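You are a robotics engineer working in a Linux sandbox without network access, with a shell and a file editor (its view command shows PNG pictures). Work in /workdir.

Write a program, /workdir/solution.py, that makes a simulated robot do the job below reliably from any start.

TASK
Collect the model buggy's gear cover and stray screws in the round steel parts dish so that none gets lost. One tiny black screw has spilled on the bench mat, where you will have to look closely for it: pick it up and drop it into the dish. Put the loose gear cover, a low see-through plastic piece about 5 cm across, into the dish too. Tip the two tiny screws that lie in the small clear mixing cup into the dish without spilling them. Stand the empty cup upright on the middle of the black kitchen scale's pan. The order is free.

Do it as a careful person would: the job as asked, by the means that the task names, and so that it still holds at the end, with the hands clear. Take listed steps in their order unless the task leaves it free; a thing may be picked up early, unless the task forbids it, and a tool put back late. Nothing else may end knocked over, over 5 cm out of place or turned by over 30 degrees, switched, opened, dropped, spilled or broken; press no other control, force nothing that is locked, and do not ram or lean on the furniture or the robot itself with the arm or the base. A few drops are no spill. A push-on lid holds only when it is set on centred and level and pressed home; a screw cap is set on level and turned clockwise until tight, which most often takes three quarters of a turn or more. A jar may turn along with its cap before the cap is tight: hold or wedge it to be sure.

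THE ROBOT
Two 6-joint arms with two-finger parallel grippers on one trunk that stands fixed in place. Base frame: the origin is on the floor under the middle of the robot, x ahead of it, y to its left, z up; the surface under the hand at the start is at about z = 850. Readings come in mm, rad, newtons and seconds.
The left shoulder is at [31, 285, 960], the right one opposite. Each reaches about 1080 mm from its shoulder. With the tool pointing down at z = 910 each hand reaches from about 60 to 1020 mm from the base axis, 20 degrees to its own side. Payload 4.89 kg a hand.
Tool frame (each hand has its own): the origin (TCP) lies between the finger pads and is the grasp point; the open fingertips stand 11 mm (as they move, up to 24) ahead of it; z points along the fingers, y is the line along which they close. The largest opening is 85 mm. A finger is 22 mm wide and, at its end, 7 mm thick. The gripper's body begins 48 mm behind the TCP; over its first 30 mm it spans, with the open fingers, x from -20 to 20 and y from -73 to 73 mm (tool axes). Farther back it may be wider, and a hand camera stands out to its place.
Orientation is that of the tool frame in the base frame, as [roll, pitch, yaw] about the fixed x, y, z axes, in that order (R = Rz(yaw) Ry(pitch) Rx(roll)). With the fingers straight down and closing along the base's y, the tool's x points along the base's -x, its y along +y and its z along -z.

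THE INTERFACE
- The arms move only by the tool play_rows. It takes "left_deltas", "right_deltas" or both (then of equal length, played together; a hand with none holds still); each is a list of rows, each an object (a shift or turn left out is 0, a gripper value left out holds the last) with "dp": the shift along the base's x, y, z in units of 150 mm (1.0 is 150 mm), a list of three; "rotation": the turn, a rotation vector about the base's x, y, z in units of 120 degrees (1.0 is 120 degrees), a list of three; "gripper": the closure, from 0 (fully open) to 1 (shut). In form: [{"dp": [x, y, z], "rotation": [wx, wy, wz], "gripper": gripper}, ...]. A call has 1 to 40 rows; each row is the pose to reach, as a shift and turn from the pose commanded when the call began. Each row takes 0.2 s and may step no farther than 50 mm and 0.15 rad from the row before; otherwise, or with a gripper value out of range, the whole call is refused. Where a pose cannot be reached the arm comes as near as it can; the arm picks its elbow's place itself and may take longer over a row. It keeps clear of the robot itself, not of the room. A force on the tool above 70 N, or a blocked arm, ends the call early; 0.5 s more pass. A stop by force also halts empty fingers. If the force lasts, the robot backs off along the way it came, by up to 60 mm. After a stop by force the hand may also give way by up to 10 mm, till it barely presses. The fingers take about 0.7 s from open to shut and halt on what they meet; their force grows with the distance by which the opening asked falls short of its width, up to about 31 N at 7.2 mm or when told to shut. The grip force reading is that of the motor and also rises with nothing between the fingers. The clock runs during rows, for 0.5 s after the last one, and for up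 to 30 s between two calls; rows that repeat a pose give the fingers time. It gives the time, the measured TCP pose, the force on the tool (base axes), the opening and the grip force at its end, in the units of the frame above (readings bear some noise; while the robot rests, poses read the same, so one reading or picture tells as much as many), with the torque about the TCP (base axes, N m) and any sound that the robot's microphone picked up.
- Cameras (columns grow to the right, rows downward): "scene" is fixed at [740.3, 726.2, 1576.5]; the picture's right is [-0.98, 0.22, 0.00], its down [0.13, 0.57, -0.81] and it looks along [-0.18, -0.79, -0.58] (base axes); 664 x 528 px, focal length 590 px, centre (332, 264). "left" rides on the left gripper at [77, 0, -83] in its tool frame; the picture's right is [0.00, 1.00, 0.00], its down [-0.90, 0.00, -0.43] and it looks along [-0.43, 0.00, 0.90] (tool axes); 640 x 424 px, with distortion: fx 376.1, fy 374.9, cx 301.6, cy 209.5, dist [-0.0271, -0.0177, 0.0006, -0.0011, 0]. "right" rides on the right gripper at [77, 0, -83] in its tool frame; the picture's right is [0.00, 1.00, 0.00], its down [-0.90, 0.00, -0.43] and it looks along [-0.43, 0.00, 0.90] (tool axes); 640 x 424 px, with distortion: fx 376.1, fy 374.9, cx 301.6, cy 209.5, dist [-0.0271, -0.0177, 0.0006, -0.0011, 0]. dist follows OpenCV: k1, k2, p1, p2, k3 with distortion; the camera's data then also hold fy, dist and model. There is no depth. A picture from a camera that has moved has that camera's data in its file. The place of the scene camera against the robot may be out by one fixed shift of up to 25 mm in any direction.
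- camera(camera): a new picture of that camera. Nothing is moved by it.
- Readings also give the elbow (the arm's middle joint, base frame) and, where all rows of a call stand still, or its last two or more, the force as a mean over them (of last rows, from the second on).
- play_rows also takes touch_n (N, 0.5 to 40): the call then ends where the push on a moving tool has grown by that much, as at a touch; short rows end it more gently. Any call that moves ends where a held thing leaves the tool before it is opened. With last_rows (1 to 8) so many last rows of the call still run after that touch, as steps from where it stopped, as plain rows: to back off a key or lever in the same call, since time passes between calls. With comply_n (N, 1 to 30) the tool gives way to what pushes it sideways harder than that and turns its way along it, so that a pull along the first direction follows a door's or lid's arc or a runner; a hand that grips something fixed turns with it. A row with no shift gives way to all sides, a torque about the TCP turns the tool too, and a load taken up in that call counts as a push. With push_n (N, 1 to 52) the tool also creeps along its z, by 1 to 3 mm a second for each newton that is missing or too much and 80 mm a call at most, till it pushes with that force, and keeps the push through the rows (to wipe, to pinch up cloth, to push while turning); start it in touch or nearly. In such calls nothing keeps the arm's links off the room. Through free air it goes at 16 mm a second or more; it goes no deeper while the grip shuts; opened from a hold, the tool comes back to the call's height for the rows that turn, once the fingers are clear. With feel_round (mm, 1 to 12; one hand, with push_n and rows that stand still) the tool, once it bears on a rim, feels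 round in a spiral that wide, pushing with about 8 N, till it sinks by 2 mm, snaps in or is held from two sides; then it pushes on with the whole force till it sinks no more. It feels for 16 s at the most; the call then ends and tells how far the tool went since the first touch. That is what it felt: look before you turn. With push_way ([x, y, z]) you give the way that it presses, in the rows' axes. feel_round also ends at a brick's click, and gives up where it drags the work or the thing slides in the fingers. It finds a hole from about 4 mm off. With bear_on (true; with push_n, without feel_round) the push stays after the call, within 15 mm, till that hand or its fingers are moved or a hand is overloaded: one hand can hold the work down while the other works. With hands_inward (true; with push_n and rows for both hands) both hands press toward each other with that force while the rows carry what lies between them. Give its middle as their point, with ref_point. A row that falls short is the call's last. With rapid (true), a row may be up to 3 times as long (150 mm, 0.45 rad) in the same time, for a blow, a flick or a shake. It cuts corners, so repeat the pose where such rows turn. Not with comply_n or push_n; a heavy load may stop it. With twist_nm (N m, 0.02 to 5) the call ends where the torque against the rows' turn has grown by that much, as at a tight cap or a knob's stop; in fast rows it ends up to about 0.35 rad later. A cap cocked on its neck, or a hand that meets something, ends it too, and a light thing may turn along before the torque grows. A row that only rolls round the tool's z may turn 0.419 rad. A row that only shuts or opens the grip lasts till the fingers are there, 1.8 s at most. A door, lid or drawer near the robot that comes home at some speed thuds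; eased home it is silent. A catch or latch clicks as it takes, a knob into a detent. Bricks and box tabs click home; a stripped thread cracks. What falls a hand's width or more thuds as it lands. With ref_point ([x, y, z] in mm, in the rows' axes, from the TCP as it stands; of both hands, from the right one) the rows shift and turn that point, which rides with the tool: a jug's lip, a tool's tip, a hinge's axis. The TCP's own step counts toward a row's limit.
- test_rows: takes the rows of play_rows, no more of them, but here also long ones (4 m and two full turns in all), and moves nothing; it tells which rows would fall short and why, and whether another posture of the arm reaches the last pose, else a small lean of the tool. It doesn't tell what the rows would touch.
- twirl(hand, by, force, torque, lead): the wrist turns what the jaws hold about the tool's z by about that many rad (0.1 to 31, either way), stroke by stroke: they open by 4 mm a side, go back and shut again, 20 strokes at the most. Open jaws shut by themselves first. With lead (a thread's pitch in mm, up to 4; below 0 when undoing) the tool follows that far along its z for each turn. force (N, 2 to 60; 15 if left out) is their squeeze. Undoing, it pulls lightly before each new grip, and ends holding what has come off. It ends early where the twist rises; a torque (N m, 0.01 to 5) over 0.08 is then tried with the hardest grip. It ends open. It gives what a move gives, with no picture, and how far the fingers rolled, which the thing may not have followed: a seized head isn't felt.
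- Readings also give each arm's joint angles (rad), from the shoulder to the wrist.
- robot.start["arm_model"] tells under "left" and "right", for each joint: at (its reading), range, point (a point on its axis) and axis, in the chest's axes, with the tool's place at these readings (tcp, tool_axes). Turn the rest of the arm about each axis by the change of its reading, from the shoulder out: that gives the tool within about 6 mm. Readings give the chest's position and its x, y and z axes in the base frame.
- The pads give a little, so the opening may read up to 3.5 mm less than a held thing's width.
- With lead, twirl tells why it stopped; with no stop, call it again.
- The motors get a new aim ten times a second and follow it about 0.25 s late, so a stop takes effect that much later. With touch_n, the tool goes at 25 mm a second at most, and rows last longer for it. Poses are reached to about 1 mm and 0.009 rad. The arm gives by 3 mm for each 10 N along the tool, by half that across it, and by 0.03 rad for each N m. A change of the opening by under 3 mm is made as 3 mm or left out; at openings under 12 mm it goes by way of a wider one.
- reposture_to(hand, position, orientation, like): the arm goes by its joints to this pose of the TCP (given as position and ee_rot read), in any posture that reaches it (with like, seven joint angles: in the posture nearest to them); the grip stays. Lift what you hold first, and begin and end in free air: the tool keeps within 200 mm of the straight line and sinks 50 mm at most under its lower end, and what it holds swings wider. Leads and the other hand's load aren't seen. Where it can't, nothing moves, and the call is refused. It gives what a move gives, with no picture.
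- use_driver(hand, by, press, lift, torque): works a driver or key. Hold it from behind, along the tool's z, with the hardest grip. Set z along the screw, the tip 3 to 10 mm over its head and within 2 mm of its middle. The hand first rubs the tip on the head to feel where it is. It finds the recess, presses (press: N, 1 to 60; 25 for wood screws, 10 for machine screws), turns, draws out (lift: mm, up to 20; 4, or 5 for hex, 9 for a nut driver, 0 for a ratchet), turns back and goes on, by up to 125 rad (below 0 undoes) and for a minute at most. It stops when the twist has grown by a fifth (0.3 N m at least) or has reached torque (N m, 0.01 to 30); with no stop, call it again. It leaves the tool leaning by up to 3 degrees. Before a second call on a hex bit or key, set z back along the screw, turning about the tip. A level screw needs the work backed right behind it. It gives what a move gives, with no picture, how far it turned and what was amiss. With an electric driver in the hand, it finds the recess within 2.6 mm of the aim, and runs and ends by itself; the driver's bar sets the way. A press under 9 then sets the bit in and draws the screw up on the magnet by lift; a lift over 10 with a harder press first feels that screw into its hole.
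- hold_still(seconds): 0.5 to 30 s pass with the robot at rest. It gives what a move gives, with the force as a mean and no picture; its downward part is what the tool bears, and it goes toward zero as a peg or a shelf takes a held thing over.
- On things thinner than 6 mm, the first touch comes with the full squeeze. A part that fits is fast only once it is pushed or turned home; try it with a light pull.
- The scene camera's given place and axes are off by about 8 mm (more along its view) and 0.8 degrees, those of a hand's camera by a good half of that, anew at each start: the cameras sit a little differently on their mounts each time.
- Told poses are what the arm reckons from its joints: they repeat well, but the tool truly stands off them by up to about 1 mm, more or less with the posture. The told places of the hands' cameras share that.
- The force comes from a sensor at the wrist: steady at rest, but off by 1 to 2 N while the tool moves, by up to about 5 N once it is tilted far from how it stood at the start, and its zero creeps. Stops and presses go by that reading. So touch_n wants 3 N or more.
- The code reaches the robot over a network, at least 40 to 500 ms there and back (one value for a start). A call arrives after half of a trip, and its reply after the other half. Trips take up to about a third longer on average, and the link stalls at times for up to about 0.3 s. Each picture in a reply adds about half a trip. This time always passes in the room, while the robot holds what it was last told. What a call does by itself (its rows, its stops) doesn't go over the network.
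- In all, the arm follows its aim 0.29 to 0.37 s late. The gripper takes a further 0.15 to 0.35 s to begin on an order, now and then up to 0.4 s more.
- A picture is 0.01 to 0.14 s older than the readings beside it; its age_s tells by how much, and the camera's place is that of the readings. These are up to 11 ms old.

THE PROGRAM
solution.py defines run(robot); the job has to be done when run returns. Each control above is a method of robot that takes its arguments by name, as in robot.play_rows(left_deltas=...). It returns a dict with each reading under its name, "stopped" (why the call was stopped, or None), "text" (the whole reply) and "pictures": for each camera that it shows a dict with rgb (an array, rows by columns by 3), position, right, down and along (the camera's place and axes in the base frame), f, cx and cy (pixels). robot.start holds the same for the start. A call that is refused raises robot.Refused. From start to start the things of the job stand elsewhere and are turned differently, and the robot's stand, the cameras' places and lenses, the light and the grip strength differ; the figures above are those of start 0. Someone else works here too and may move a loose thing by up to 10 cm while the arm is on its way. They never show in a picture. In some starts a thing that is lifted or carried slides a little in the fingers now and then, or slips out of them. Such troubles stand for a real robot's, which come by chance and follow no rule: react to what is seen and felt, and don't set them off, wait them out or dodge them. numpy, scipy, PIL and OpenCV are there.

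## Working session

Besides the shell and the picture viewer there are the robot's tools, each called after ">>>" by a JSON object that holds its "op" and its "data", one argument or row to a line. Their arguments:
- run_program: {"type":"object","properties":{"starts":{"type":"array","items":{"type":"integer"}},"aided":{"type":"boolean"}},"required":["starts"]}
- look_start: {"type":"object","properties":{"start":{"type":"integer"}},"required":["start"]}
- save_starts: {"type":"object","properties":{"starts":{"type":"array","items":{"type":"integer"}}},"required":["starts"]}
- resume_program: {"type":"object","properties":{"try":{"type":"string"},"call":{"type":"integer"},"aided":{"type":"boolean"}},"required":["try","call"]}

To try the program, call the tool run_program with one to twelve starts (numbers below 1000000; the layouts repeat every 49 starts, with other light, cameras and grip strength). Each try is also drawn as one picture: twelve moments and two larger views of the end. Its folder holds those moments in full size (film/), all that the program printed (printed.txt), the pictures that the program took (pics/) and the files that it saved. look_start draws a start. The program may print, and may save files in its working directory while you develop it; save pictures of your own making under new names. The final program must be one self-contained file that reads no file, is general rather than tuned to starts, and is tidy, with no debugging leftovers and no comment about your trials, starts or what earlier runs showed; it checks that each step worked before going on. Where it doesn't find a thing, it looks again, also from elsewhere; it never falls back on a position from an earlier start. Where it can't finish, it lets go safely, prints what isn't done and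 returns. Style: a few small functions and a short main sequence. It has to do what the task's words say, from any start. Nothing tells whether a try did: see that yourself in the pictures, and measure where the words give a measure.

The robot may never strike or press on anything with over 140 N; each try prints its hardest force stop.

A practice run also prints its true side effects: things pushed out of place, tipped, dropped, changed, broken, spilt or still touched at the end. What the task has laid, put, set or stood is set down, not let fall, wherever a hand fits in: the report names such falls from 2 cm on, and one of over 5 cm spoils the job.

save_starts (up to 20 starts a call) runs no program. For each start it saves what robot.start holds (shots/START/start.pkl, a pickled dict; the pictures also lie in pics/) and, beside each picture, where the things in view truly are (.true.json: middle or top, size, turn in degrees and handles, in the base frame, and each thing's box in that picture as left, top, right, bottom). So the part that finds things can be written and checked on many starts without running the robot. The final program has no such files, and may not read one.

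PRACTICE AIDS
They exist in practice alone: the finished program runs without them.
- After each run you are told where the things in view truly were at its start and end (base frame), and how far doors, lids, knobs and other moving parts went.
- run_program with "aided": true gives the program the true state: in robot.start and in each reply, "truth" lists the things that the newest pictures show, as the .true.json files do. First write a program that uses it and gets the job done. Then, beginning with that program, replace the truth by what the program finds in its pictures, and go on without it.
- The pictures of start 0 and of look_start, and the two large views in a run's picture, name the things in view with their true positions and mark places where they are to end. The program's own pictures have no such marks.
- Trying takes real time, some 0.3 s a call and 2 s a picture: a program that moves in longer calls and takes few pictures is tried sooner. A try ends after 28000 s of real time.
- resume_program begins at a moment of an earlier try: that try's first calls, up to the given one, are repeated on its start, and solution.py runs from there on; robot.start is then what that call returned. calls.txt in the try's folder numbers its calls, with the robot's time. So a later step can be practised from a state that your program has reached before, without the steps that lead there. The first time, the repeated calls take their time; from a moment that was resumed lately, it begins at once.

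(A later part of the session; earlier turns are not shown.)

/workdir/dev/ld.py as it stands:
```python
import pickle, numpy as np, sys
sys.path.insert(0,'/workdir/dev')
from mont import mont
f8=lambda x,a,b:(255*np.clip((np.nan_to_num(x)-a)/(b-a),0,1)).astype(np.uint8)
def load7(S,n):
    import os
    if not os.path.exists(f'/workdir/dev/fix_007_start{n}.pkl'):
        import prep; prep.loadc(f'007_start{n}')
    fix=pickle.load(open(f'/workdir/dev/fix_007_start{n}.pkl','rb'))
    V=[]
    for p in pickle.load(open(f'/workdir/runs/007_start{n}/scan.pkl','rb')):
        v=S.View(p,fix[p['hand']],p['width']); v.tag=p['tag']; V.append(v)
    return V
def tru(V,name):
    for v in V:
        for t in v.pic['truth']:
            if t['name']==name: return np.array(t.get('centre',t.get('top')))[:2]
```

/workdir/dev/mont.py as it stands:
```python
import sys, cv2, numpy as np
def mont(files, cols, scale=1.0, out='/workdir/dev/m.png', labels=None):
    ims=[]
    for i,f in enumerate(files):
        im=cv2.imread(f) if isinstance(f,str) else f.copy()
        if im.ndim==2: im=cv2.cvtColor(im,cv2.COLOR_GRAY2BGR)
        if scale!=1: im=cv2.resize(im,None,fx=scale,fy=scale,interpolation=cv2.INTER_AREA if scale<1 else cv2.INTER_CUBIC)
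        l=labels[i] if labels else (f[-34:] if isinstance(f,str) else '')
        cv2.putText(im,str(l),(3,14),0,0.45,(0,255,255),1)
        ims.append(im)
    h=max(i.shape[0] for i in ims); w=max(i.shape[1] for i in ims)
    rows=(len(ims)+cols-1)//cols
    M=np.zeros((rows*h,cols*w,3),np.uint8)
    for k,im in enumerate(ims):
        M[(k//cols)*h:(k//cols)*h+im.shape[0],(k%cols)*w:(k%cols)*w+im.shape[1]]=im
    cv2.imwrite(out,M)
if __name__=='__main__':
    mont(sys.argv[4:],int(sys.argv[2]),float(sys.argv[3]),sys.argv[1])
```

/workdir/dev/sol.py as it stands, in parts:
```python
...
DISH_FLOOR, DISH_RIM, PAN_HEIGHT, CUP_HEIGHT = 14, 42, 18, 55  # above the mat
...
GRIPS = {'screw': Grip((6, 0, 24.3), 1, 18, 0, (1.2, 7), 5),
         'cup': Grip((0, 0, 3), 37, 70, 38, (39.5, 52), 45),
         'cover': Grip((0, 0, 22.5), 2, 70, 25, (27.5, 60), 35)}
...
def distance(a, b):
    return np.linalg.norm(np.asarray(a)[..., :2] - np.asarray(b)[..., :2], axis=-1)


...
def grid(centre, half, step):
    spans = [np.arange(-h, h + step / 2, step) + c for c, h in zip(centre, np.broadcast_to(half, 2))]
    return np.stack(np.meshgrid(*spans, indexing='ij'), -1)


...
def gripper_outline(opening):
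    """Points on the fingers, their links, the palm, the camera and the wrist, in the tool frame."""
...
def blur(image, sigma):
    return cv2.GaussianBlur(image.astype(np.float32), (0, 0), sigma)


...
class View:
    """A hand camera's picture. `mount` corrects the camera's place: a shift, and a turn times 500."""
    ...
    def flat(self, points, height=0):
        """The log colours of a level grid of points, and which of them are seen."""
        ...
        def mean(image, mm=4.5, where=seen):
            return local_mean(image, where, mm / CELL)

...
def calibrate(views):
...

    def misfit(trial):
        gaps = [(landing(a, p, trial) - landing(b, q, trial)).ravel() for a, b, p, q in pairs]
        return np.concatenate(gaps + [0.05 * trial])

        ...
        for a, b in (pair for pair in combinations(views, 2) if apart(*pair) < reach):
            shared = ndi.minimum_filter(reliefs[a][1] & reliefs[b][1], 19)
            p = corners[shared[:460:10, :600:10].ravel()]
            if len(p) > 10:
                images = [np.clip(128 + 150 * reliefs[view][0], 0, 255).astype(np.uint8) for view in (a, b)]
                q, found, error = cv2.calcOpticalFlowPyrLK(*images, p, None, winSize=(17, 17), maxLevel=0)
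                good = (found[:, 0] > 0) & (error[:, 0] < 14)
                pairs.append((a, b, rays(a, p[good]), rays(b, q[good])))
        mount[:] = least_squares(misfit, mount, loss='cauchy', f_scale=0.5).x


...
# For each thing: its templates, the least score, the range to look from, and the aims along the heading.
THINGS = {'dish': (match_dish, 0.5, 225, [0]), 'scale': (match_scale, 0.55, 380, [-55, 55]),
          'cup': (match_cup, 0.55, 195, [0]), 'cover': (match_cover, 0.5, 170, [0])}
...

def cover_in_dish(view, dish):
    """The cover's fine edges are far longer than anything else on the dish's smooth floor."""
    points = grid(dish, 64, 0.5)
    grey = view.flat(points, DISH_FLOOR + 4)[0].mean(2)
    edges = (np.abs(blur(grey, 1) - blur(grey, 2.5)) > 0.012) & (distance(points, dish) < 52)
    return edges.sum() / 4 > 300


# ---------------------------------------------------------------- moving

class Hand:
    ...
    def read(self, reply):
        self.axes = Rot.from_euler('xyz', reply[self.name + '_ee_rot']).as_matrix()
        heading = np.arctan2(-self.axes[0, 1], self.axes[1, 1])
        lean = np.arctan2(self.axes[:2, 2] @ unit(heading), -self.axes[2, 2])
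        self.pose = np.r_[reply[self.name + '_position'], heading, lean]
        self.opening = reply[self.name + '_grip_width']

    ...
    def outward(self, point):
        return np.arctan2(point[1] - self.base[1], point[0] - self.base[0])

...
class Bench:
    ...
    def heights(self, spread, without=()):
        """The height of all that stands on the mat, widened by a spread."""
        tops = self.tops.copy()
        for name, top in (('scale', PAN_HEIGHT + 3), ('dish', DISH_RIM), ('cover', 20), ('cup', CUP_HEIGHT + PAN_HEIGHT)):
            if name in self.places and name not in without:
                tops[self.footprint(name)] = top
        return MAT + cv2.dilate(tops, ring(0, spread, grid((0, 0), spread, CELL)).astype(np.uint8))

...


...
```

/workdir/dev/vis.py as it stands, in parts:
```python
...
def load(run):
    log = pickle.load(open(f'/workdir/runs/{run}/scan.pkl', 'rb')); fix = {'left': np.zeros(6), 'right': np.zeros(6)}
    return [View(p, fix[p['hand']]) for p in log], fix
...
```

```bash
                self.search(hand, name, thought)
            elif distance(self.places[name], thought) < 9:
                return views[-1]
        raise Mishap(f'the {name} is not seen clearly')

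    def search(self, hand, name, near):
        """Look for a thing from higher up around a point, and then all over the bench."""
        aims = [near[:2] + 70 * unit(hand.outward(near) + side) for side in (-1.6, np.pi, 1.6)]
        if self.sight(name, [self.look_at(hand, aim, 340) for aim in aims], distance(CHART, near) < 220):
            return
        if not hand.load:
            self.survey()
        raise Mishap(f'the {name} was not where it was looked for')

    def detour(self, start, goal):
        """A point to carry a thing by, so that it stays over bare mat as far as it can."""
        cluttered = (self.heights(24) > MAT).astype(float)
        points = grid((start[:2] + goal[:2]) / 2, 150, 25).reshape(-1, 2)
        parts = np.linspace(0, 1, 40)[:, None, None]
        cost = sum(distance(points, end) * (1 + 5 * chart_value(cluttered, end[:2] + parts * (points - end[:2])).mean(0))
                   for end in (start, goal))
        return [points[np.argmin(cost)]]


def clearance(pose, outline, heights):
    points = pose[:3] + outline @ tool_axes(*pose[3:]).T
    return np.min(points[:, 2] - chart_value(heights, points))


def aimed(hand, point, tool_point, heading, lean=0.0):
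    """The pose with the least lean that brings a point of the tool to a point of the room."""
    while True:
        pose = np.r_[point - tool_axes(heading, lean) @ tool_point, heading, lean]
        if hand.reaches(pose) or lean > 0.7:
            return pose
        lean += 0.02


def grip_pose(bench, hand, name, place, floor=0):
    """The pose to hold a thing at a place that leaves the hand most room."""
    grip, poses = GRIPS[name], []
    maps = [bench.heights(spread, without=[name]) for spread in (4, 10, 18, 28)]
    for turn in np.radians(range(-90, 91, 10)):
        pose = aimed(hand, np.r_[place[:2], MAT + floor + grip.height], grip.point, hand.outward(place) + turn,
                     CUP_LEAN if name == 'cup' else 0)
        if name == 'cover':
            pose[2] += 11 * np.sin(pose[4])
        crowding = sum(max(0, (8 if name == 'cup' else 0) - clearance(pose, gripper_outline(grip.wide), heights)) for heights in maps)
        askew = abs(np.sin(pose[3] - place[2])) if name == 'cover' else 0
        if hand.reaches(pose):
            poses.append((crowding + 60 * pose[4] + 4 * abs(turn) + 10 * askew, pose))
    if not poses:
        raise Mishap(f'the {name} is out of reach')
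    return min(poses, key=lambda entry: entry[0])[1]


def pick_up(bench, hand, name, pose):
    grip = GRIPS[name]
    hand.set_opening(grip.wide)
    place = bench.places.pop(name, None)
    try:
        bench.travel(hand, hand.leaned(pose + (50 if name == 'cup' else 25) * UP))
        if hand.move(pose + (8 if name == 'screw' else 0) * UP, step=5, touch_n=4):
            raise Mishap(f'the fingers met something on their way to the {name}')
        if name == 'screw':
            hand.move(pose - 6 * UP, step=1.5, touch_n=3)
            hand.move(hand.pose + 0.3 * UP)
        hand.set_opening(grip.tight)
        if not grip.widths[0] < hand.opening < grip.widths[1]:
            raise Mishap(f'the fingers missed the {name}')
    except Mishap:
        if place is not None:
            bench.places[name] = place
        raise
    hand.load, hand.taken_at = name, hand.pose
    hand.move(hand.leaned(hand.pose + 30 * UP), step=15)


def set_down(bench, hand, pose):
    """Lower what the hand holds until it rests, let go and rise."""
    bench.travel(hand, hand.leaned(pose + 30 * UP))
    if not hand.move(pose - 10 * UP, step=2, touch_n=3) or hand.pose[2] > pose[2] + 18:
        raise Mishap(f'the {hand.load} did not come to rest at the right height')
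    let_go(hand)


def let_go(hand):
    hand.load = None
    hand.set_opening(min(hand.opening + (24 if hand.opening > 10 else 14), OPEN))
    hand.move(hand.leaned(hand.pose + 50 * UP), step=15)
    hand.set_opening(OPEN)


def recover(bench):
    """After a mishap: put back what is still held, and clear the hands."""
    for hand in bench.hands:
        try:
            if hand.load:
                set_down(bench, hand, hand.taken_at)
        except Mishap:
            pass
        if hand.opening < OPEN - 3:
            bench.lost_at = hand.pose
            let_go(hand)


# ---------------------------------------------------------------- the steps

def count_screws(bench, wanted):
    """Whether the dish shows so many screws, seen from up to three sides."""
    hand = bench.hand_for(bench.places['dish'])
    for turn in (0, 0.9, -0.9):
        view = bench.look_at(hand, bench.places['dish'], 200, turn) if turn else bench.locate(hand, 'dish')
        bench.screws = screws_on_floor(view, bench.places['dish'], 64, DISH_FLOOR + 2)
        if len(bench.screws) >= wanted:
            return True
    return False


def seek_screw(bench, spots):
    """Look closely at one spot after another, until two views agree on a screw."""
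    for spot in spots:
        hand = bench.hand_for(spot, bench.places['dish'])
        try:
            view = bench.look_at(hand, spot, 180)
        except Mishap:
            continue
        for speck in screws_on_mat([view], grid(spot, 128, 0.5), 2.2)[:3]:
            view = bench.look_at(hand, speck, 145, 0.3)
            for screw in screws_on_mat([view], grid(speck, 128, 0.5), 2.6):
                if distance(screw, speck) < 6:
                    return hand, screw
    return None, None


def mat_spots(bench, near, radius):
    """Spots from which to scan the bare mat around a point, nearest first."""
    spots = grid(near, 720, 120).reshape(-1, 2)
    bare = chart_value(over((bench.tops == 0).astype(float), ring(0, 70)), spots) > 0.3
    within = np.min([distance(spots, hand.base) for hand in bench.hands], 0) < 1000
    spots = spots[bare & within & (spots[:, 0] > 330) & (np.abs(spots[:, 1]) < 600) & (distance(spots, near) <= radius)]
    return sorted(spots, key=lambda spot: distance(spot, near))


def carry_screw(bench, hand, screw):
    pick_up(bench, hand, 'screw', grip_pose(bench, hand, 'screw', screw))
    bench.locate(hand, 'dish', bench.detour(screw, bench.places['dish']))
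    dish = bench.places['dish']
    spot = np.r_[dish[:2] + 22 * unit(hand.outward(dish)), MAT + DISH_FLOOR + 6]
    pose = aimed(hand, spot, GRIPS['screw'].point, hand.outward(dish))
    bench.travel(hand, pose + 20 * UP)
    hand.move(pose, step=5, touch_n=4)
    let_go(hand)


def collect_screw(bench):
    if bench.lost_at is None:
        spots = screws_on_mat(bench.views, grid((700, -50), (460, 600), 1), 1.0)[:5]
        spots += mat_spots(bench, (700, 0), 700)
    elif distance(bench.lost_at, bench.places['dish']) < 150 and count_screws(bench, 1):
        return
    else:
        spots = mat_spots(bench, bench.lost_at[:2], 700)
    hand, screw = seek_screw(bench, spots)
    if hand:
        carry_screw(bench, hand, screw)
    if not count_screws(bench, 1):
        raise Mishap('the spilled screw is not seen in the dish')


def pour(bench, hand):
    """Tip the cup over the dish's middle, with its lip low, and right it again."""
    bench.locate(hand, 'dish')
    dish = bench.places['dish']
    heading = hand.outward(dish) + hand.side * np.pi / 2
    pose = np.r_[dish[:2] - 15 * unit(heading), MAT + 76, heading, CUP_LEAN - POUR_TILT]
    above = np.r_[pose[:2], pose[2] + 40, heading, 0]
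    bench.travel(hand, above)
    hand.move(np.r_[pose[:4], CUP_LEAN - np.pi / 2], step=20, turn=0.1)
    hand.move(pose, turn=0.05)
    hand.play([{}] * 6)
    hand.move(above)


def empty_cup(bench):
    hand = bench.hand_for(bench.places['dish'])
    on_pan = 'cup' in bench.places and bench.footprint('scale')[distance(CHART, bench.places['cup']) < CELL].all()
    if not on_pan:
        bench.locate(hand, 'cup')
    pick_up(bench, hand, 'cup', grip_pose(bench, hand, 'cup', bench.places['cup'], PAN_HEIGHT * on_pan))
    pour(bench, hand)
    ahead = pan_middle(bench.places['scale'], bench.views)
    bench.locate(hand, 'scale')
    pan = bench.places['scale'][:2] + PAN_AHEAD * ahead
    set_down(bench, hand, grip_pose(bench, hand, 'cup', pan, PAN_HEIGHT))
    bench.places['cup'] = np.r_[pan, 0]
    for turn in (0, 0.4, -0.4):
        view = bench.look_at(hand, pan + 25 * unit(hand.outward(pan) + np.pi), 220, turn)
        cup = cup_on_pan(view, pan)
        if cup is not None:
            break
    else:
        del bench.places['cup']
        raise Mishap('the cup is not seen upright on the pan')
    bench.places['cup'] = np.r_[cup, 0]
    if distance(cup, pan) > 15 or screws_on_floor(view, cup, 16, PAN_HEIGHT + 3):
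        raise Mishap('the cup is not empty or not in the middle of the pan')


def check_pour(bench):
    while not count_screws(bench, 3):
        hand, screw = seek_screw(bench, mat_spots(bench, bench.places['dish'][:2], 180))
        if not hand:
            print(f'Only {len(bench.screws)} screws can be told apart in the dish; none lies around it.')
            return
        carry_screw(bench, hand, screw)


def collect_cover(bench):
    if 'cover' not in bench.places:
        hand = bench.hand_for(bench.places['dish'])
        if cover_in_dish(bench.locate(hand, 'dish'), bench.places['dish']):
            return
        bench.search(bench.hand_for(bench.lost_at), 'cover', bench.lost_at)
    hand = bench.hand_for(bench.places['cover'], bench.places['dish'])
    bench.locate(hand, 'cover')
    pick_up(bench, hand, 'cover', grip_pose(bench, hand, 'cover', bench.places['cover']))
    bench.locate(hand, 'dish', bench.detour(hand.pose, bench.places['dish']))
    dish, taken = bench.places['dish'], hand.taken_at
    spots = [dish[:2] + 14 * unit(angle) for angle in np.radians(range(0, 360, 30))]
    spot = max(spots, key=lambda s: min([distance(s, screw) for screw in bench.screws], default=0))
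    pose = aimed(hand, np.r_[spot, 0], GRIPS['cover'].point, hand.outward(dish), taken[4])
    set_down(bench, hand, np.r_[pose[:2], taken[2] + DISH_FLOOR, pose[3:]])
    hand = bench.hand_for(dish)
    if not cover_in_dish(bench.locate(hand, 'dish'), bench.places['dish']):
        raise Mishap('the cover is not seen in the dish')


def map_bench(bench):
    bench.survey()
    if not {'dish', 'scale'} <= bench.places.keys():
        raise Mishap('the dish or the scale was not found')


def attempt(bench, step, tries=5):
    """Try a step until its own checks pass."""
    bench.lost_at = None
    for _ in range(tries):
        try:
            step(bench)
            return True
        except Mishap as mishap:
            print(f'{step.__name__}: {mishap}')
            recover(bench)
    print(f'Not done: {step.__name__}.')
    return False


def run(robot):
    bench = Bench(robot)
    if attempt(bench, map_bench, 2):
        for step in (collect_screw, empty_cup, check_pour, collect_cover):
            attempt(bench, step)
    bench.park()
E
cat > dev/t10.py <<'E'
from ld import *; import sol as S, cv2, time
np.set_printoptions(precision=1,suppress=True)
def L(n):
    fix={'left':np.zeros(6),'right':np.zeros(6)}; V=[]
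    for p in pickle.load(open(f'/workdir/runs/007_start{n}/scan.pkl','rb')):
        v=S.View(p,fix[p['hand']],p['width'],{'dish+cup':45,'dish+cover':35}.get(p['tag'],0)); v.tag=p['tag']; v.pic=p; V.append(v)
    old=pickle.load(open(f'/workdir/dev/fix_007_start{n}.pkl','rb'))
    for h in fix:
        fix[h][:]=old[h]*.7; S.calibrate([v for v in V if v.tag=='survey' and v.pic['hand']==h]); print('  ',h,old[h],fix[h])
    return V
for n in map(int,sys.argv[1:]):
    t0=time.time(); A=L(n); V=[v for v in A if v.tag=='survey']; t1=time.time()
    for name,tn,tags in (('dish','steel parts dish',['dish','dish+cup','dish+cover']),('scale','kitchen scale',[]),('cup','mixing cup',['cup']),('cover','clear gear cover',['cover'])):
        t=tru(A,tn); print(n,name,end=' ')
        for grp in [V]+[[v] for v in A if v.tag in tags]:
            sc,an=max(S.THINGS[name][0](grp),key=lambda m:(m[0]*(S.distance(S.CHART,t)<20)).max()); near=S.distance(S.CHART,t)<60
            print('%.2f(%.2f)'%((sc*near).max(),max((s*~near).max() for s,_ in S.THINGS[name][0](grp))),S.peaks(sc*near,S.CHART,0,9)[0]-t,round(np.degrees(an)),end=' | ')
        print()
    sc=np.r_[tru(A,'kitchen scale'),0]; br=S.level(V,18)[2]>.7
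    print('  display',[br[S.box(24,56,0,S.CHART-sc[:2]+[80*e,0])].mean().round(2) for e in(1,-1)],end=' ')
    t=tru(A,'motor screw'); t2=time.time(); print('screw',[p-t for p in S.screws_on_mat(V,S.grid((700,-50),(460,600),1),1.0)[:4]],[[p-t for p in S.screws_on_mat([v],S.grid(t,128,.5),2.2)] for v in A if v.tag=='screw'])
    pan=tru(A,'kitchen scale pan'); v=[v for v in A if v.tag=='cup on pan'][0]; c=S.cup_on_pan(v,pan)
    print('  pan',None if c is None else c-tru([v],'mixing cup'),S.cup_on_pan([v for v in A if v.tag=='pan'][0],pan),end=' ')
    d=tru(A,'steel parts dish')
    for tag in('dish','dish1','dish3','dish4'):
        v=[v for v in A if v.tag==tag][0]; print(tag,[int(S.distance(p,d)) for p in S.screws_on_floor(v,d,64,16)],S.cover_in_dish(v,d),end=' ')
    print('t',round(t1-t0),round(t2-t1),round(time.time()-t2))
E
cd dev; (python3 t10.py 1 2 3 > /tmp/a.txt 2>&1 &  python3 t10.py 4 5 6 > /tmp/b.txt 2>&1; wait); sed 's/array//g' /tmp/a.txt /tmp/b.txt
```

```text
   left [-0.9  0.2  3.9  3.9 -0.7  3.4] [-0.  0. -0. -0. -0.  0.]
   right [-2.5 -0.4 -4.2 -0.7  1.4 -0.2] [-0. -0.  0. -0.  0.  0.]
1 dish 0.87(0.47) [-1.  1.] 0 | 0.76(0.07) [ 1. -1.] 0 | 0.44(0.20) [ 3. -5.] 0 | 0.59(0.11) [-1.  1.] 0 | 
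1 scale 0.91(0.57) [0. 0.] 0 | 
1 cup 0.77(0.42) [ 3. -3.] 0 | 0.90(0.09) [1. 1.] 0 | 0.90(0.09) [ 1. -1.] 0 | 
1 cover 0.69(0.66) [ 1. -1.] -15 | 0.86(0.49) [1. 1.] -15 | 0.80(0.57) [-1. -1.] -15 | 0.80(0.50) [-1.  1.] -15 | 
  display [np.float64(0.54), np.float64(0.0)] screw [([ 275., -256.]), ([-423.,  396.]), ([ 2., -2.]), ([-434., -437.])] [[([0., 0.])], [([-2.5,  0. ])], [([-2. , -0.5])]]
  pan [1. 2.] None dish [61] True dish1 [5] True dish3 [45, 5, 23] True dish4 [46, 6, 23] True t 4 13 15
   left [-3.1  0.6 -6.2  2.1  0.1 -2.2] [-0. -0. -0. -0. -0. -0.]
   right [ 4.3  7.3 -5.1  3.8  2.5 -2.9] [ 0. -0. -0. -0.  0. -0.]
2 dish 0.71(0.46) [-3. -7.] 0 | 0.69(0.14) [-5. -7.] 0 | 0.45(0.18) [-3. -5.] 0 | 0.57(0.16) [3. 3.] 0 | 
2 scale 0.84(0.55) [2. 4.] 0 | 
2 cup 0.66(0.59) [3. 2.] 0 | 0.95(0.47) [-7. -6.] 0 | 0.95(0.49) [-7. -6.] 0 | 
2 cover 0.57(0.64) [-2.  2.] -30 | 0.87(0.09) [2. 4.] -45 | 0.88(0.10) [0. 6.] -30 | 0.88(0.12) [0. 6.] -30 | 
  display [np.float64(0.53), np.float64(0.0)] screw [([-311., -424.]), ([-292., -628.]), ([-263., -540.]), ([-430., -557.])] [[([-7. , -6.5])], [([-0.5, -9.5])], [([-5., -9.])]]
  pan [-4. -6.] None dish [] True dish1 [7, 6] True dish3 [20, 7] True dish4 [4, 29] True t 3 12 14
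   left [-2.1 -1.5 14.  -1.7 -0.2 -2.2] [ 0.  0.  0. -0.  0. -0.]
   right [ 2.   0.2  7.2  0.2  0.6 -2.1] [ 0. -0.  0.  0. -0. -0.]
3 dish 0.92(0.31) [-4. -3.] 0 | 0.81(0.10) [ 0. -5.] 0 | 0.50(0.23) [-2. -1.] 0 | 0.54(0.18) [0. 5.] 0 | 
3 scale 0.82(0.56) [-4.  0.] 0 | 
3 cup 0.66(0.46) [0. 0.] 0 | 0.90(0.52) [-2. -4.] 0 | 0.91(0.54) [-2. -4.] 0 | 
3 cover 0.71(0.64) [-1.  0.] -90 | 0.86(0.33) [-1.  4.] -75 | 0.86(0.60) [-3.  2.] -75 | 0.89(0.33) [-1.  2.] -75 | 
  display [np.float64(0.29), np.float64(0.0)] screw [([107., 484.]), ([162., 492.]), ([127., 463.]), ([-331., -618.])] [[([-2. , -4.5])], [([ 0. , -3.5])], [([ 0., -4.])]]
  pan [-2. -3.] None dish [] True dish1 [] True dish3 [7, 48] True dish4 [45] True t 3 11 14
   left [-2.8 -0.8 -2.1 -0.5 -2.3  0.3] [-2.4 -0.3 -2.1 -0.2 -2.4  0.2]
   right [-2.6  6.8  3.4  3.3  4.6 -0.8] [-0. -0.  0.  0. -0.  0.]
4 dish 0.94(0.39) [-7. -2.] 0 | 0.85(0.13) [-5.  0.] 0 | 0.46(0.19) [1. 0.] 0 | 0.64(0.27) [-5. -2.] 0 | 
4 scale 0.84(0.57) [-4.  0.] 0 | 
4 cup 0.77(0.50) [ 0. -1.] 0 | 0.92(0.29) [-4. -1.] 0 | 0.93(0.28) [-6. -1.] 0 | 
4 cover 0.71(0.67) [-2. -5.] -30 | 0.83(0.16) [-8.  1.] -30 | 0.79(0.52) [-4. -5.] -15 | 0.81(0.26) [-6. -3.] -15 | 
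  display [np.float64(0.57), np.float64(0.23)] screw [([-358.,  551.]), ([-424.,  396.]), ([-289.,  575.]), ([-409.,  556.])] [[([-6.5, -0.5])], [([-5.5, -6.5])], [([-7., -4.])]]
  pan [-5.5  0. ] None dish [] True dish1 [] True dish3 [2, 16] True dish4 [14] True t 5 13 15
   left [ 5.2 -0.8 -8.4 -0.7 -1.1 -0.2] [ 0. -0. -0.  0. -0.  0.]
   right [ 1.7  0.8  2.3 -1.6  2.7 -3.3] [ 0.  0.  0. -0.  0.  0.]
5 dish 0.91(0.39) [-4. -4.] 0 | 0.84(0.11) [-2. -6.] 0 | 0.51(0.19) [-4. -2.] 0 | 0.63(0.25) [-4. -6.] 0 | 
5 scale 0.86(0.56) [-2. -4.] 0 | 
5 cup 0.79(0.50) [ 1. -5.] 0 | 0.90(0.12) [-1. -5.] 0 | 0.90(0.12) [-3. -5.] 0 | 
5 cover 0.85(0.68) [-5. -7.] -15 | 0.84(0.16) [-5. -3.] -15 | 0.88(0.37) [-3. -3.] -30 | 0.88(0.18) [-5. -3.] -30 | 
  display [np.float64(0.55), np.float64(0.19)] screw [([-1., -5.]), ([-405.,  548.]), ([-150., -112.]), ([-262., -541.])] [[([-3.5, -3.5])], [([-0.5, -4.5])], [([-2. , -4.5])]]
  pan [-1.5 -4. ] None dish [] True dish1 [3] True dish3 [2, 13, 4, 49] True dish4 [49, 2, 4, 15] True t 4 12 15
   left [ 2.7 -3.1  1.  -0.9  5.6  4.9] [ 0. -0. -0.  0. -0.  0.]
   right [-2.6  1.1 -2.2 -5.5  2.2  1.1] [ 0.  0. -0. -0.  0.  0.]
6 dish 0.89(0.39) [-8.  2.] 0 | 0.77(0.11) [-6.  2.] 0 | 0.49(0.20) [2. 0.] 0 | 0.61(0.23) [-4.  0.] 0 | 
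6 scale 0.89(0.56) [-4. -8.] 0 | 
6 cup 0.65(0.50) [-2. -3.] 0 | 0.97(0.29) [-4.  3.] 0 | 0.97(0.30) [-4.  3.] 0 | 
6 cover 0.73(0.57) [-6. -1.] 75 | 0.94(0.33) [-8.  3.] -75 | 0.88(0.57) [-8.  1.] 75 | 0.89(0.36) [-8.  1.] -90 | 
  display [np.float64(0.3), np.float64(0.0)] screw [([-288.,  565.]), ([-167., -514.]), ([-313., -413.]), ([-407.,  545.])] [[([-4.5,  3. ])], [([-5.5, -1.5])], [([-6.,  1.])]]
  pan [-3.5  3. ] None dish [] True dish1 [15] True dish3 [15, 10, 10] True dish4 [] True t 3 11 15
```

```bash
cd /workdir/dev; python3 - <<'E'
s=open('sol.py').read()
s=s.replace("""    def misfit(trial):
        gaps""","""    def misfit(change):
        trial = mount + change
        gaps""").replace("mount[:] = least_squares(misfit, mount, loss='cauchy', f_scale=0.5).x","if pairs: mount += least_squares(misfit, np.zeros(6), loss='cauchy', f_scale=0.5).x")
open('sol.py','w').write(s)
s=open('t10.py').read()
s=s.replace("near=S.distance(S.CHART,t)<60","near=S.distance(S.CHART,t)<60; far=~near&((S.distance(S.CHART,tru(A,'mixing cup'))>33)|(name!='cover'))").replace("(s*~near)","(s*far)").replace("[v for v in A if v.tag in tags]","[]").replace("[[v] for v in A if v.tag in tags]","[]")
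s=s[:s.index("    pan=tru")]
s=s.replace("print()","pass")
open('t10.py','w').write(s)
E
(python3 t10.py 1 2 3 > /tmp/a.txt 2>&1 &  python3 t10.py 4 5 6 > /tmp/b.txt 2>&1; wait); sed 's/array//g;s/np.float64//g' /tmp/a.txt /tmp/b.txt
cat > t11.py <<'E'
from ld import *; import sol as S, cv2
ims=[]
for n in range(1,7):
    fix=pickle.load(open(f'/workdir/dev/fix_007_start{n}.pkl','rb')); log=pickle.load(open(f'/workdir/runs/007_start{n}/scan.pkl','rb'))
    for tag in ('dish3','dish4'):
        p=[p for p in log if p['tag']==tag][0]; v=S.View(p,fix[p['hand']],85,0); v.pic=p; d=tru([v],'steel parts dish')
        P=S.grid(d,64,.5); g=v.flat(P,18)[0].mean(2); ins=S.distance(P,d)<54
        e=np.abs(S.blur(g,1)-S.blur(g,2)); e2=S.blur(e,1)
        print(n,tag,np.median(e2[ins]).round(4),[int(((e2>t)&ins).sum()/4) for t in (.008,.012,.016,.02,.03)])
        ims.append(f8(e2*ins,0,.03))
mont(ims,6,1,labels=['']*12)
E
python3 t11.py
```

```text
   left [-0.9  0.2  3.9  3.9 -0.7  3.4] [-0.6  0.4  3.8  4.1 -0.9  3.5]
   right [-2.5 -0.4 -4.2 -0.7  1.4 -0.2] [-3.  -0.1 -4.2 -0.5  1.7 -0.1]
1 dish 0.91(0.47) [-1. -3.] 0 | 1 scale 0.92(0.57) [-2. -2.] 0 | 1 cup 0.78(0.41) [ 1. -1.] 0 | 1 cover 0.74(0.61) [-3. -1.] -15 |   display [(0.5), (0.0)] screw [([ 0., -2.]), ([ 328., -262.]), ([-148., -110.]), ([ 277., -257.])] [[([ 0., -2.])], [([ 0. , -1.5])], [([-0.5, -2.5])]]
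   left [-3.1  0.6 -6.2  2.1  0.1 -2.2] [-2.5  0.7 -6.2  2.  -0.1 -2. ]
   right [ 4.3  7.3 -5.1  3.8  2.5 -2.9] [ 4.6  8.2 -5.   4.3  2.5 -2.8]
2 dish 0.86(0.45) [-1.  1.] 0 | 2 scale 0.90(0.57) [0. 0.] 0 | 2 cup 0.77(0.60) [1. 2.] 0 | 2 cover 0.74(0.58) [-4.  2.] -30 |   display [(0.55), (0.0)] screw [([ 1., -1.]), ([-148., -109.]), ([-306., -419.]), ([-360., -365.])] [[([ 0. , -1.5])], [([-1., -1.])], [([-0.5, -1.5])]]
   left [-2.1 -1.5 14.  -1.7 -0.2 -2.2] [-2.  -1.4 14.  -1.4 -0.1 -2.1]
   right [ 2.   0.2  7.2  0.2  0.6 -2.1] [ 1.6  0.3  7.   0.4  0.7 -2. ]
3 dish 0.90(0.31) [-2. -3.] 0 | 3 scale 0.88(0.57) [-2. -2.] 0 | 3 cup 0.71(0.43) [ 2. -2.] 0 | 3 cover 0.76(0.56) [-1.  0.] -90 |   display [(0.41), (0.0)] screw [([-1., -2.]), ([-148., -110.]), ([-423.,  395.]), ([-154.,  388.])] [[([ 0., -3.])], [([-0.5, -1. ])], [([ 0., -2.])]]
   left [-2.8 -0.8 -2.1 -0.5 -2.3  0.3] [-2.4 -0.3 -2.1 -0.2 -2.4  0.2]
   right [-2.6  6.8  3.4  3.3  4.6 -0.8] [-2.1  6.8  3.3  3.4  4.3 -0.9]
4 dish 0.93(0.38) [-3.  0.] 0 | 4 scale 0.86(0.57) [-2.  0.] 0 | 4 cup 0.78(0.50) [ 2. -1.] 0 | 4 cover 0.74(0.49) [ 0. -1.] -30 |   display [(0.57), (0.23)] screw [([ 0., -1.]), ([-148., -110.]), ([-358.,  551.]), ([-306., -418.])] [[([ 0., -2.])], [([-0.5, -2.5])], [([-1., -2.])]]
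   left [ 5.2 -0.8 -8.4 -0.7 -1.1 -0.2] [ 4.1 -0.3 -8.7 -0.1 -0.6  0.3]
   right [ 1.7  0.8  2.3 -1.6  2.7 -3.3] [ 1.9  0.8  2.2 -1.6  2.5 -3.2]
5 dish 0.90(0.38) [-2. -2.] 0 | 5 scale 0.88(0.56) [-2.  0.] 0 | 5 cup 0.78(0.49) [ 1. -1.] 0 | 5 cover 0.86(0.49) [-3. -1.] -15 |   display [(0.57), (0.06)] screw [([-1., -2.]), ([-148., -109.]), ([-409.,  553.]), ([-423.,  394.])] [[([-1.5, -1. ])], [([-2., -1.])], [([-1.5, -2. ])]]
   left [ 2.7 -3.1  1.  -0.9  5.6  4.9] [ 2.1 -2.5  1.1 -0.3  5.6  5.3]
   right [-2.6  1.1 -2.2 -5.5  2.2  1.1] [-1.8  0.9 -2.2 -5.6  1.8  1.1]
6 dish 0.90(0.38) [-4.  2.] 0 | 6 scale 0.92(0.57) [-4.  0.] 0 | 6 cup 0.75(0.49) [0. 1.] 0 | 6 cover 0.82(0.50) [-2.  1.] 75 |   display [(0.44), (0.0)] screw [([-2.,  1.]), ([-307., -416.]), ([-410.,  552.]), ([-163., -515.])] [[([-2. ,  1.5])], [([-3. ,  0.5])], [([-3. ,  0.5])]]
1 dish3 0.0018 [744, 468, 332, 245, 126]
1 dish4 0.0023 [2172, 1726, 1411, 1138, 569]
2 dish3 0.0012 [359, 209, 154, 120, 78]
2 dish4 0.0028 [1652, 1281, 1044, 869, 525]
3 dish3 0.0031 [680, 377, 274, 207, 117]
3 dish4 0.0018 [1274, 886, 641, 460, 177]
4 dish3 0.0023 [408, 222, 152, 120, 75]
4 dish4 0.0025 [1441, 1031, 754, 548, 198]
5 dish3 0.0027 [471, 270, 203, 175, 128]
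5 dish4 0.003 [1667, 1383, 1171, 986, 606]
6 dish3 0.0025 [345, 221, 173, 145, 100]
6 dish4 0.0028 [1434, 1056, 764, 522, 184]
```

View /workdir/dev/m.png

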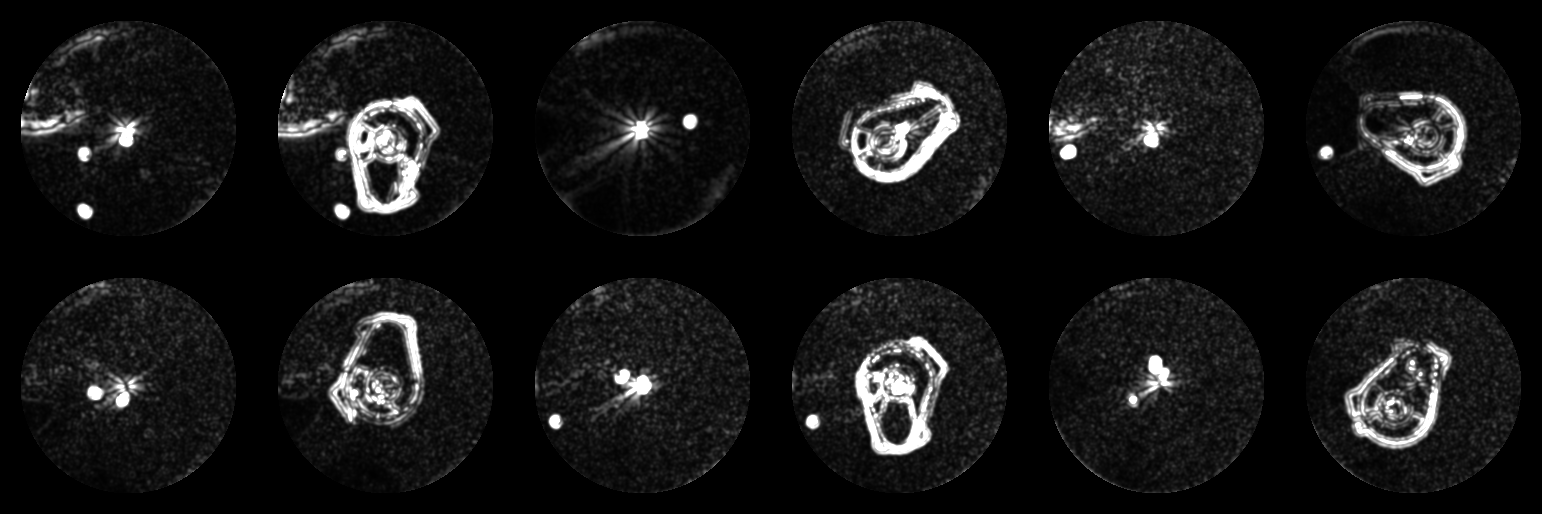

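```bash
cd /workdir/dev; python3 - <<'E'
s=open('sol.py').read()
a=s.index('def cover_in_dish'); b=s.index('# ---------------------------------------------------------------- moving')
s=s[:a]+'''def cover_in_dish(view, dish):
    """Whether fine edges enclose a patch of the cover's size on the dish's smooth floor."""
    points = grid(dish, 64, 0.5)
    grey = view.flat(points, DISH_FLOOR + 4)[0].mean(2)
    edges = (blur(np.abs(blur(grey, 1) - blur(grey, 2)), 1) > 0.012) & (distance(points, dish) < 55)
    patches = ndi.label(ndi.binary_fill_holes(ndi.binary_closing(edges, iterations=3)))[0]
    return np.bincount(patches.ravel())[1:].max(initial=0) / 4 > 700


'''+s[b:]
s=s.replace("(match_dish, 0.5,","(match_dish, 0.35,")
open('sol.py','w').write(s)
E
cat > harness.py <<'E'


# ======== development harness
import pickle as _pk, traceback as _tb, builtins as _bi
np.set_printoptions(precision=1, suppress=True, linewidth=200)
_LOG, _PICS, _T, _NOW = [], [], {}, [0.0]
_NAMES = {'dish': 'steel parts dish', 'cup': 'mixing cup', 'cover': 'clear gear cover', 'scale': 'kitchen scale', 'screw': 'motor screw'}
def _log(*a): _LOG.append('%6.1f p%d ' % (_NOW[0], len(_PICS)) + ' '.join(str(x) for x in a))
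def print(*a): _log('##', *a); _bi.print('%.0fs' % _NOW[0], *a)
def _err(name, p):
    t = _T.get(_NAMES[name]); return None if t is None or p is None else np.round(np.asarray(p[:2]) - t['centre'][:2], 1)
class _Robot:
    def __init__(s, r): s.r, s.start, s.Refused = r, r.start, r.Refused; s.note(r.start)
    def note(s, rep):
        for t in rep.get('truth') or []: _T[t['name']] = t
        _NOW[0] = rep.get('time_s', _NOW[0])
        if rep.get('stopped') and 'as was asked' not in rep['stopped']: _log('STOP', rep['stopped'], rep['left_position'], rep['right_position'])
        for k in rep:
            if 'sound' in k or 'heard' in k: _log('SOUND', rep[k])
        s.last = rep; return rep
    def __getattr__(s, n): return lambda **k: s.note(getattr(s.r, n)(**k))
def _wrap(owner, name, after):
    f = owner[name] if isinstance(owner, dict) else getattr(owner, name)
    def g(*a, **k):
        r = f(*a, **k); after(r, *a, **k); return r
    g.__name__ = name
    owner.__setitem__(name, g) if isinstance(owner, dict) else setattr(owner, name, g)
def _deg(p): return np.r_[p[:3], np.degrees(p[3:])].round()
_G = globals()
_wrap(Hand, 'look', lambda v, h: _PICS.append(dict(pic=v.picture, mount=h.mount, opening=h.opening, bulk=h.bulk, hand=h.name, pose=h.pose, truth=h.robot.last.get('truth'))))
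_wrap(Hand, 'move', lambda r, h, pose, **k: (r or np.linalg.norm(pose[:3]-h.pose[:3]) > 2) and _log('touch' if r else 'short', _deg(pose), _deg(h.pose)))
_wrap(Hand, 'set_opening', lambda r, h, o: o < 40 and _log('grip', o, h.opening))
_wrap(_G, 'calibrate', lambda r, v: _log('mount', v[0].mount))
_wrap(_G, 'find', lambda r, n, v, al: _log('find', n, len(v), r, 'score %.2f' % max((s*al).max() for s, _ in THINGS[n][0](v)), 'err', _err(n, r)))
_wrap(_G, 'screws_on_mat', lambda r, v, p, l: _log('specks', len(v), l, *r[:4], 'err', _err('screw', r[0] if r else None)))
_wrap(_G, 'screws_on_floor', lambda r, v, c, rad, h: _log('floor', rad, *[p - c[:2] for p in r]))
_wrap(_G, 'cup_on_pan', lambda r, v, p: _log('on pan', r, p))
_wrap(_G, 'cover_in_dish', lambda r, v, p: _log('cover in dish', r))
_wrap(_G, 'grip_pose', lambda r, b, h, n, p, *a: _log('grip pose', n, h.name, _deg(r), 'turn', round(np.degrees(r[3]-h.outward(p))), [round(clearance(r, gripper_outline(GRIPS[n].wide), b.heights(s, without=[n]))) for s in (4, 10, 18, 28)]))
_wrap(Bench, 'detour', lambda r, b, s, g: _log('detour', s[:2], r, g[:2]))
_run = run
def run(robot):
    try: _run(_Robot(robot))
    except Exception: _bi.print(_tb.format_exc())
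    finally:
        _bi.print('end %.0fs %d pics' % (_NOW[0], len(_PICS)))
        open('log.txt', 'w').write('\n'.join(_LOG) + '\n'); _pk.dump(_PICS, open('views.pkl', 'wb'))
E
cat > mk.sh <<'E'
#!/bin/sh
cd /workdir; cat dev/sol.py dev/harness.py > solution.py; python3 -c "import ast;ast.parse(open('solution.py').read())" && echo built
E
chmod +x mk.sh; ./mk.sh
```

```text
built
```

>>> {"op": "run_program", "data": {
  "starts": [5,3],
  "aided": true
}}

```text
start 5: the program ran to its end; ended at 652 s after 344 calls; force stops 0; side effects: none; picture: runs/008_start5/film.png
truly, at the start (base frame, mm): steel parts dish middle [534.0, -238.0, 871.0], turned 118.0 degrees; clear gear cover middle [933.0, -147.0, 858.0], turned -60.0 degrees; mixing cup middle [627.0, 11.0, 878.0], turned 167.0 degrees; kitchen scale pan top [558.0, 190.0, 868.0], turned -90.0 degrees; kitchen scale tare button middle [454.0, 135.0, 869.0], slid to -0.0 (shut 0.0, open 2.0); kitchen scale middle [540.0, 190.0, 859.0], turned -90.0 degrees; battery pack middle [710.0, -310.0, 858.0], turned -102.0 degrees
truly, at the end (base frame, mm): steel parts dish middle [534.0, -238.0, 871.0], turned 118.0 degrees; clear gear cover middle [563.0, -236.0, 873.0], turned -67.0 degrees; mixing cup middle [927.0, -308.0, 904.0], turned 80.0 degrees; kitchen scale pan top [558.0, 190.0, 868.0], turned -90.0 degrees; kitchen scale tare button middle [454.0, 135.0, 869.0], slid to -0.0 (shut 0.0, open 2.0); kitchen scale middle [540.0, 190.0, 859.0], turned -90.0 degrees; battery pack middle [710.0, -310.0, 858.0], turned -102.0 degrees
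truly, parts that move: kitchen scale tare button slides from 0 (shut) to 2 (open) mm: -0 at the start, -0 to -0 on the way, -0 at the end; steering knuckle turns from -25 (shut) to 25 (open) degrees: -0 at the start, -0 to -0 on the way, -0 at the end; servo tester switch slides from 0 (shut) to 8 (open) mm: 0 at the start, 0 to 0 on the way, 0 at the end; servo tester knob turns from -70 (shut) to 70 (open) degrees: -0 at the start, -0 to -0 on the way, -0 at the end; front suspension arm turns from -2 (shut) to 11 (open) degrees: -0.1 at the start, -0.1 to -0.1 on the way, -0.1 at the end; tie rod slides from -7 (shut) to 7 (open) mm: -0 at the start, -0 to -0 on the way, -0 at the end; steering bellcrank turns from -25 (shut) to 25 (open) degrees: -0 at the start, -0 to -0 on the way, -0 at the end; steering rack slides from -7 (shut) to 7 (open) mm: -0 at the start, -0 to -0 on the way, -0 at the end
229s collect_screw: the fingers missed the screw
258s collect_screw: the fingers missed the screw
291s collect_screw: the fingers missed the screw
324s collect_screw: the fingers missed the screw
355s collect_screw: the fingers missed the screw
362s Not done: collect_screw.
376s empty_cup: the fingers met something on their way to the cup
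457s empty_cup: the cup is not empty or not in the middle of the pan
466s empty_cup: the fingers met something on their way to the cup
478s empty_cup: the fingers met something on their way to the cup
490s empty_cup: the fingers met something on their way to the cup
495s Not done: empty_cup.
528s collect_cover: the fingers missed the cover
580s collect_cover: the cover is not seen in the dish
651s collect_cover: the cover was not where it was looked for
Traceback (most recent call last):
  File "solution.py", line 803, in run
    try: _run(_Robot(robot))
         ~~~~^^^^^^^^^^^^^^^
  File "solution.py", line 759, in run
    attempt(bench, step)
    ~~~~~~~^^^^^^^^^^^^^
  File "solution.py", line 746, in attempt
    step(bench)
    ~~~~^^^^^^^
  File "solution.py", line 717, in collect_cover
    hand = bench.hand_for(bench.places['dish'])
                          ~~~~~~~~~~~~^^^^^^^^
KeyError: 'dish'

end 651s 82 pics

start 3: the program ran to its end; ended at 1142 s after 598 calls; force stops 0; side effects: none; picture: runs/008_start3/film.png
truly, at the start (base frame, mm): steel parts dish middle [570.0, -195.0, 871.0], turned -74.0 degrees; clear gear cover middle [785.0, 60.0, 858.0], turned -132.0 degrees; mixing cup middle [692.0, 32.0, 878.0], turned 54.0 degrees; kitchen scale pan top [608.0, 240.0, 868.0], turned -90.0 degrees; kitchen scale tare button middle [504.0, 185.0, 869.0], slid to -0.0 (shut 0.0, open 2.0); kitchen scale middle [590.0, 240.0, 859.0], turned -90.0 degrees; battery pack middle [760.0, -260.0, 858.0], turned -102.0 degrees; battery pack middle [765.0, -330.0, 858.0], turned -10.0 degrees
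truly, at the end (base frame, mm): steel parts dish middle [570.0, -195.0, 871.0], turned -74.0 degrees; clear gear cover middle [785.0, 60.0, 858.0], turned -132.0 degrees; mixing cup middle [697.0, 30.0, 878.0], turned 54.0 degrees; kitchen scale pan top [608.0, 240.0, 868.0], turned -90.0 degrees; kitchen scale tare button middle [504.0, 185.0, 869.0], slid to -0.0 (shut 0.0, open 2.0)
truly, parts that move: kitchen scale tare button slides from 0 (shut) to 2 (open) mm: -0 at the start, -0 to -0 on the way, -0 at the end; front suspension arm turns from -2 (shut) to 11 (open) degrees: -0.1 at the start, -0.1 to -0.1 on the way, -0.1 at the end; tie rod slides from -7 (shut) to 7 (open) mm: -0 at the start, -0 to -0 on the way, -0 at the end; servo tester switch slides from 0 (shut) to 8 (open) mm: 0 at the start, 0 to 0 on the way, 0 at the end; servo tester knob turns from -70 (shut) to 70 (open) degrees: -0 at the start, -0 to -0 on the way, -0 at the end; steering bellcrank turns from -25 (shut) to 25 (open) degrees: -0 at the start, -0 to -0 on the way, -0 at the end; front suspension arm turns from -2 (shut) to 11 (open) degrees: -0.1 at the start, -0.1 to -0.1 on the way, -0.1 at the end; steering bellcrank turns from -25 (shut) to 25 (open) degrees: -0 at the start, -0 to -0 on the way, -0 at the end
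581s empty_cup: the scale was not where it was looked for
669s empty_cup: the scale was not where it was looked for
757s empty_cup: the scale was not where it was looked for
845s empty_cup: the scale was not where it was looked for
932s empty_cup: the scale was not where it was looked for
952s Not done: empty_cup.
1048s collect_cover: the cover was not where it was looked for
1141s collect_cover: the cover was not where it was looked for
Traceback (most recent call last):
  File "solution.py", line 803, in run
    try: _run(_Robot(robot))
         ~~~~^^^^^^^^^^^^^^^
  File "solution.py", line 759, in run
    attempt(bench, step)
    ~~~~~~~^^^^^^^^^^^^^
  File "solution.py", line 746, in attempt
    step(bench)
    ~~~~^^^^^^^
  File "solution.py", line 717, in collect_cover
    hand = bench.hand_for(bench.places['dish'])
                          ~~~~~~~~~~~~^^^^^^^^
KeyError: 'dish'

end 1141s 170 pics
```

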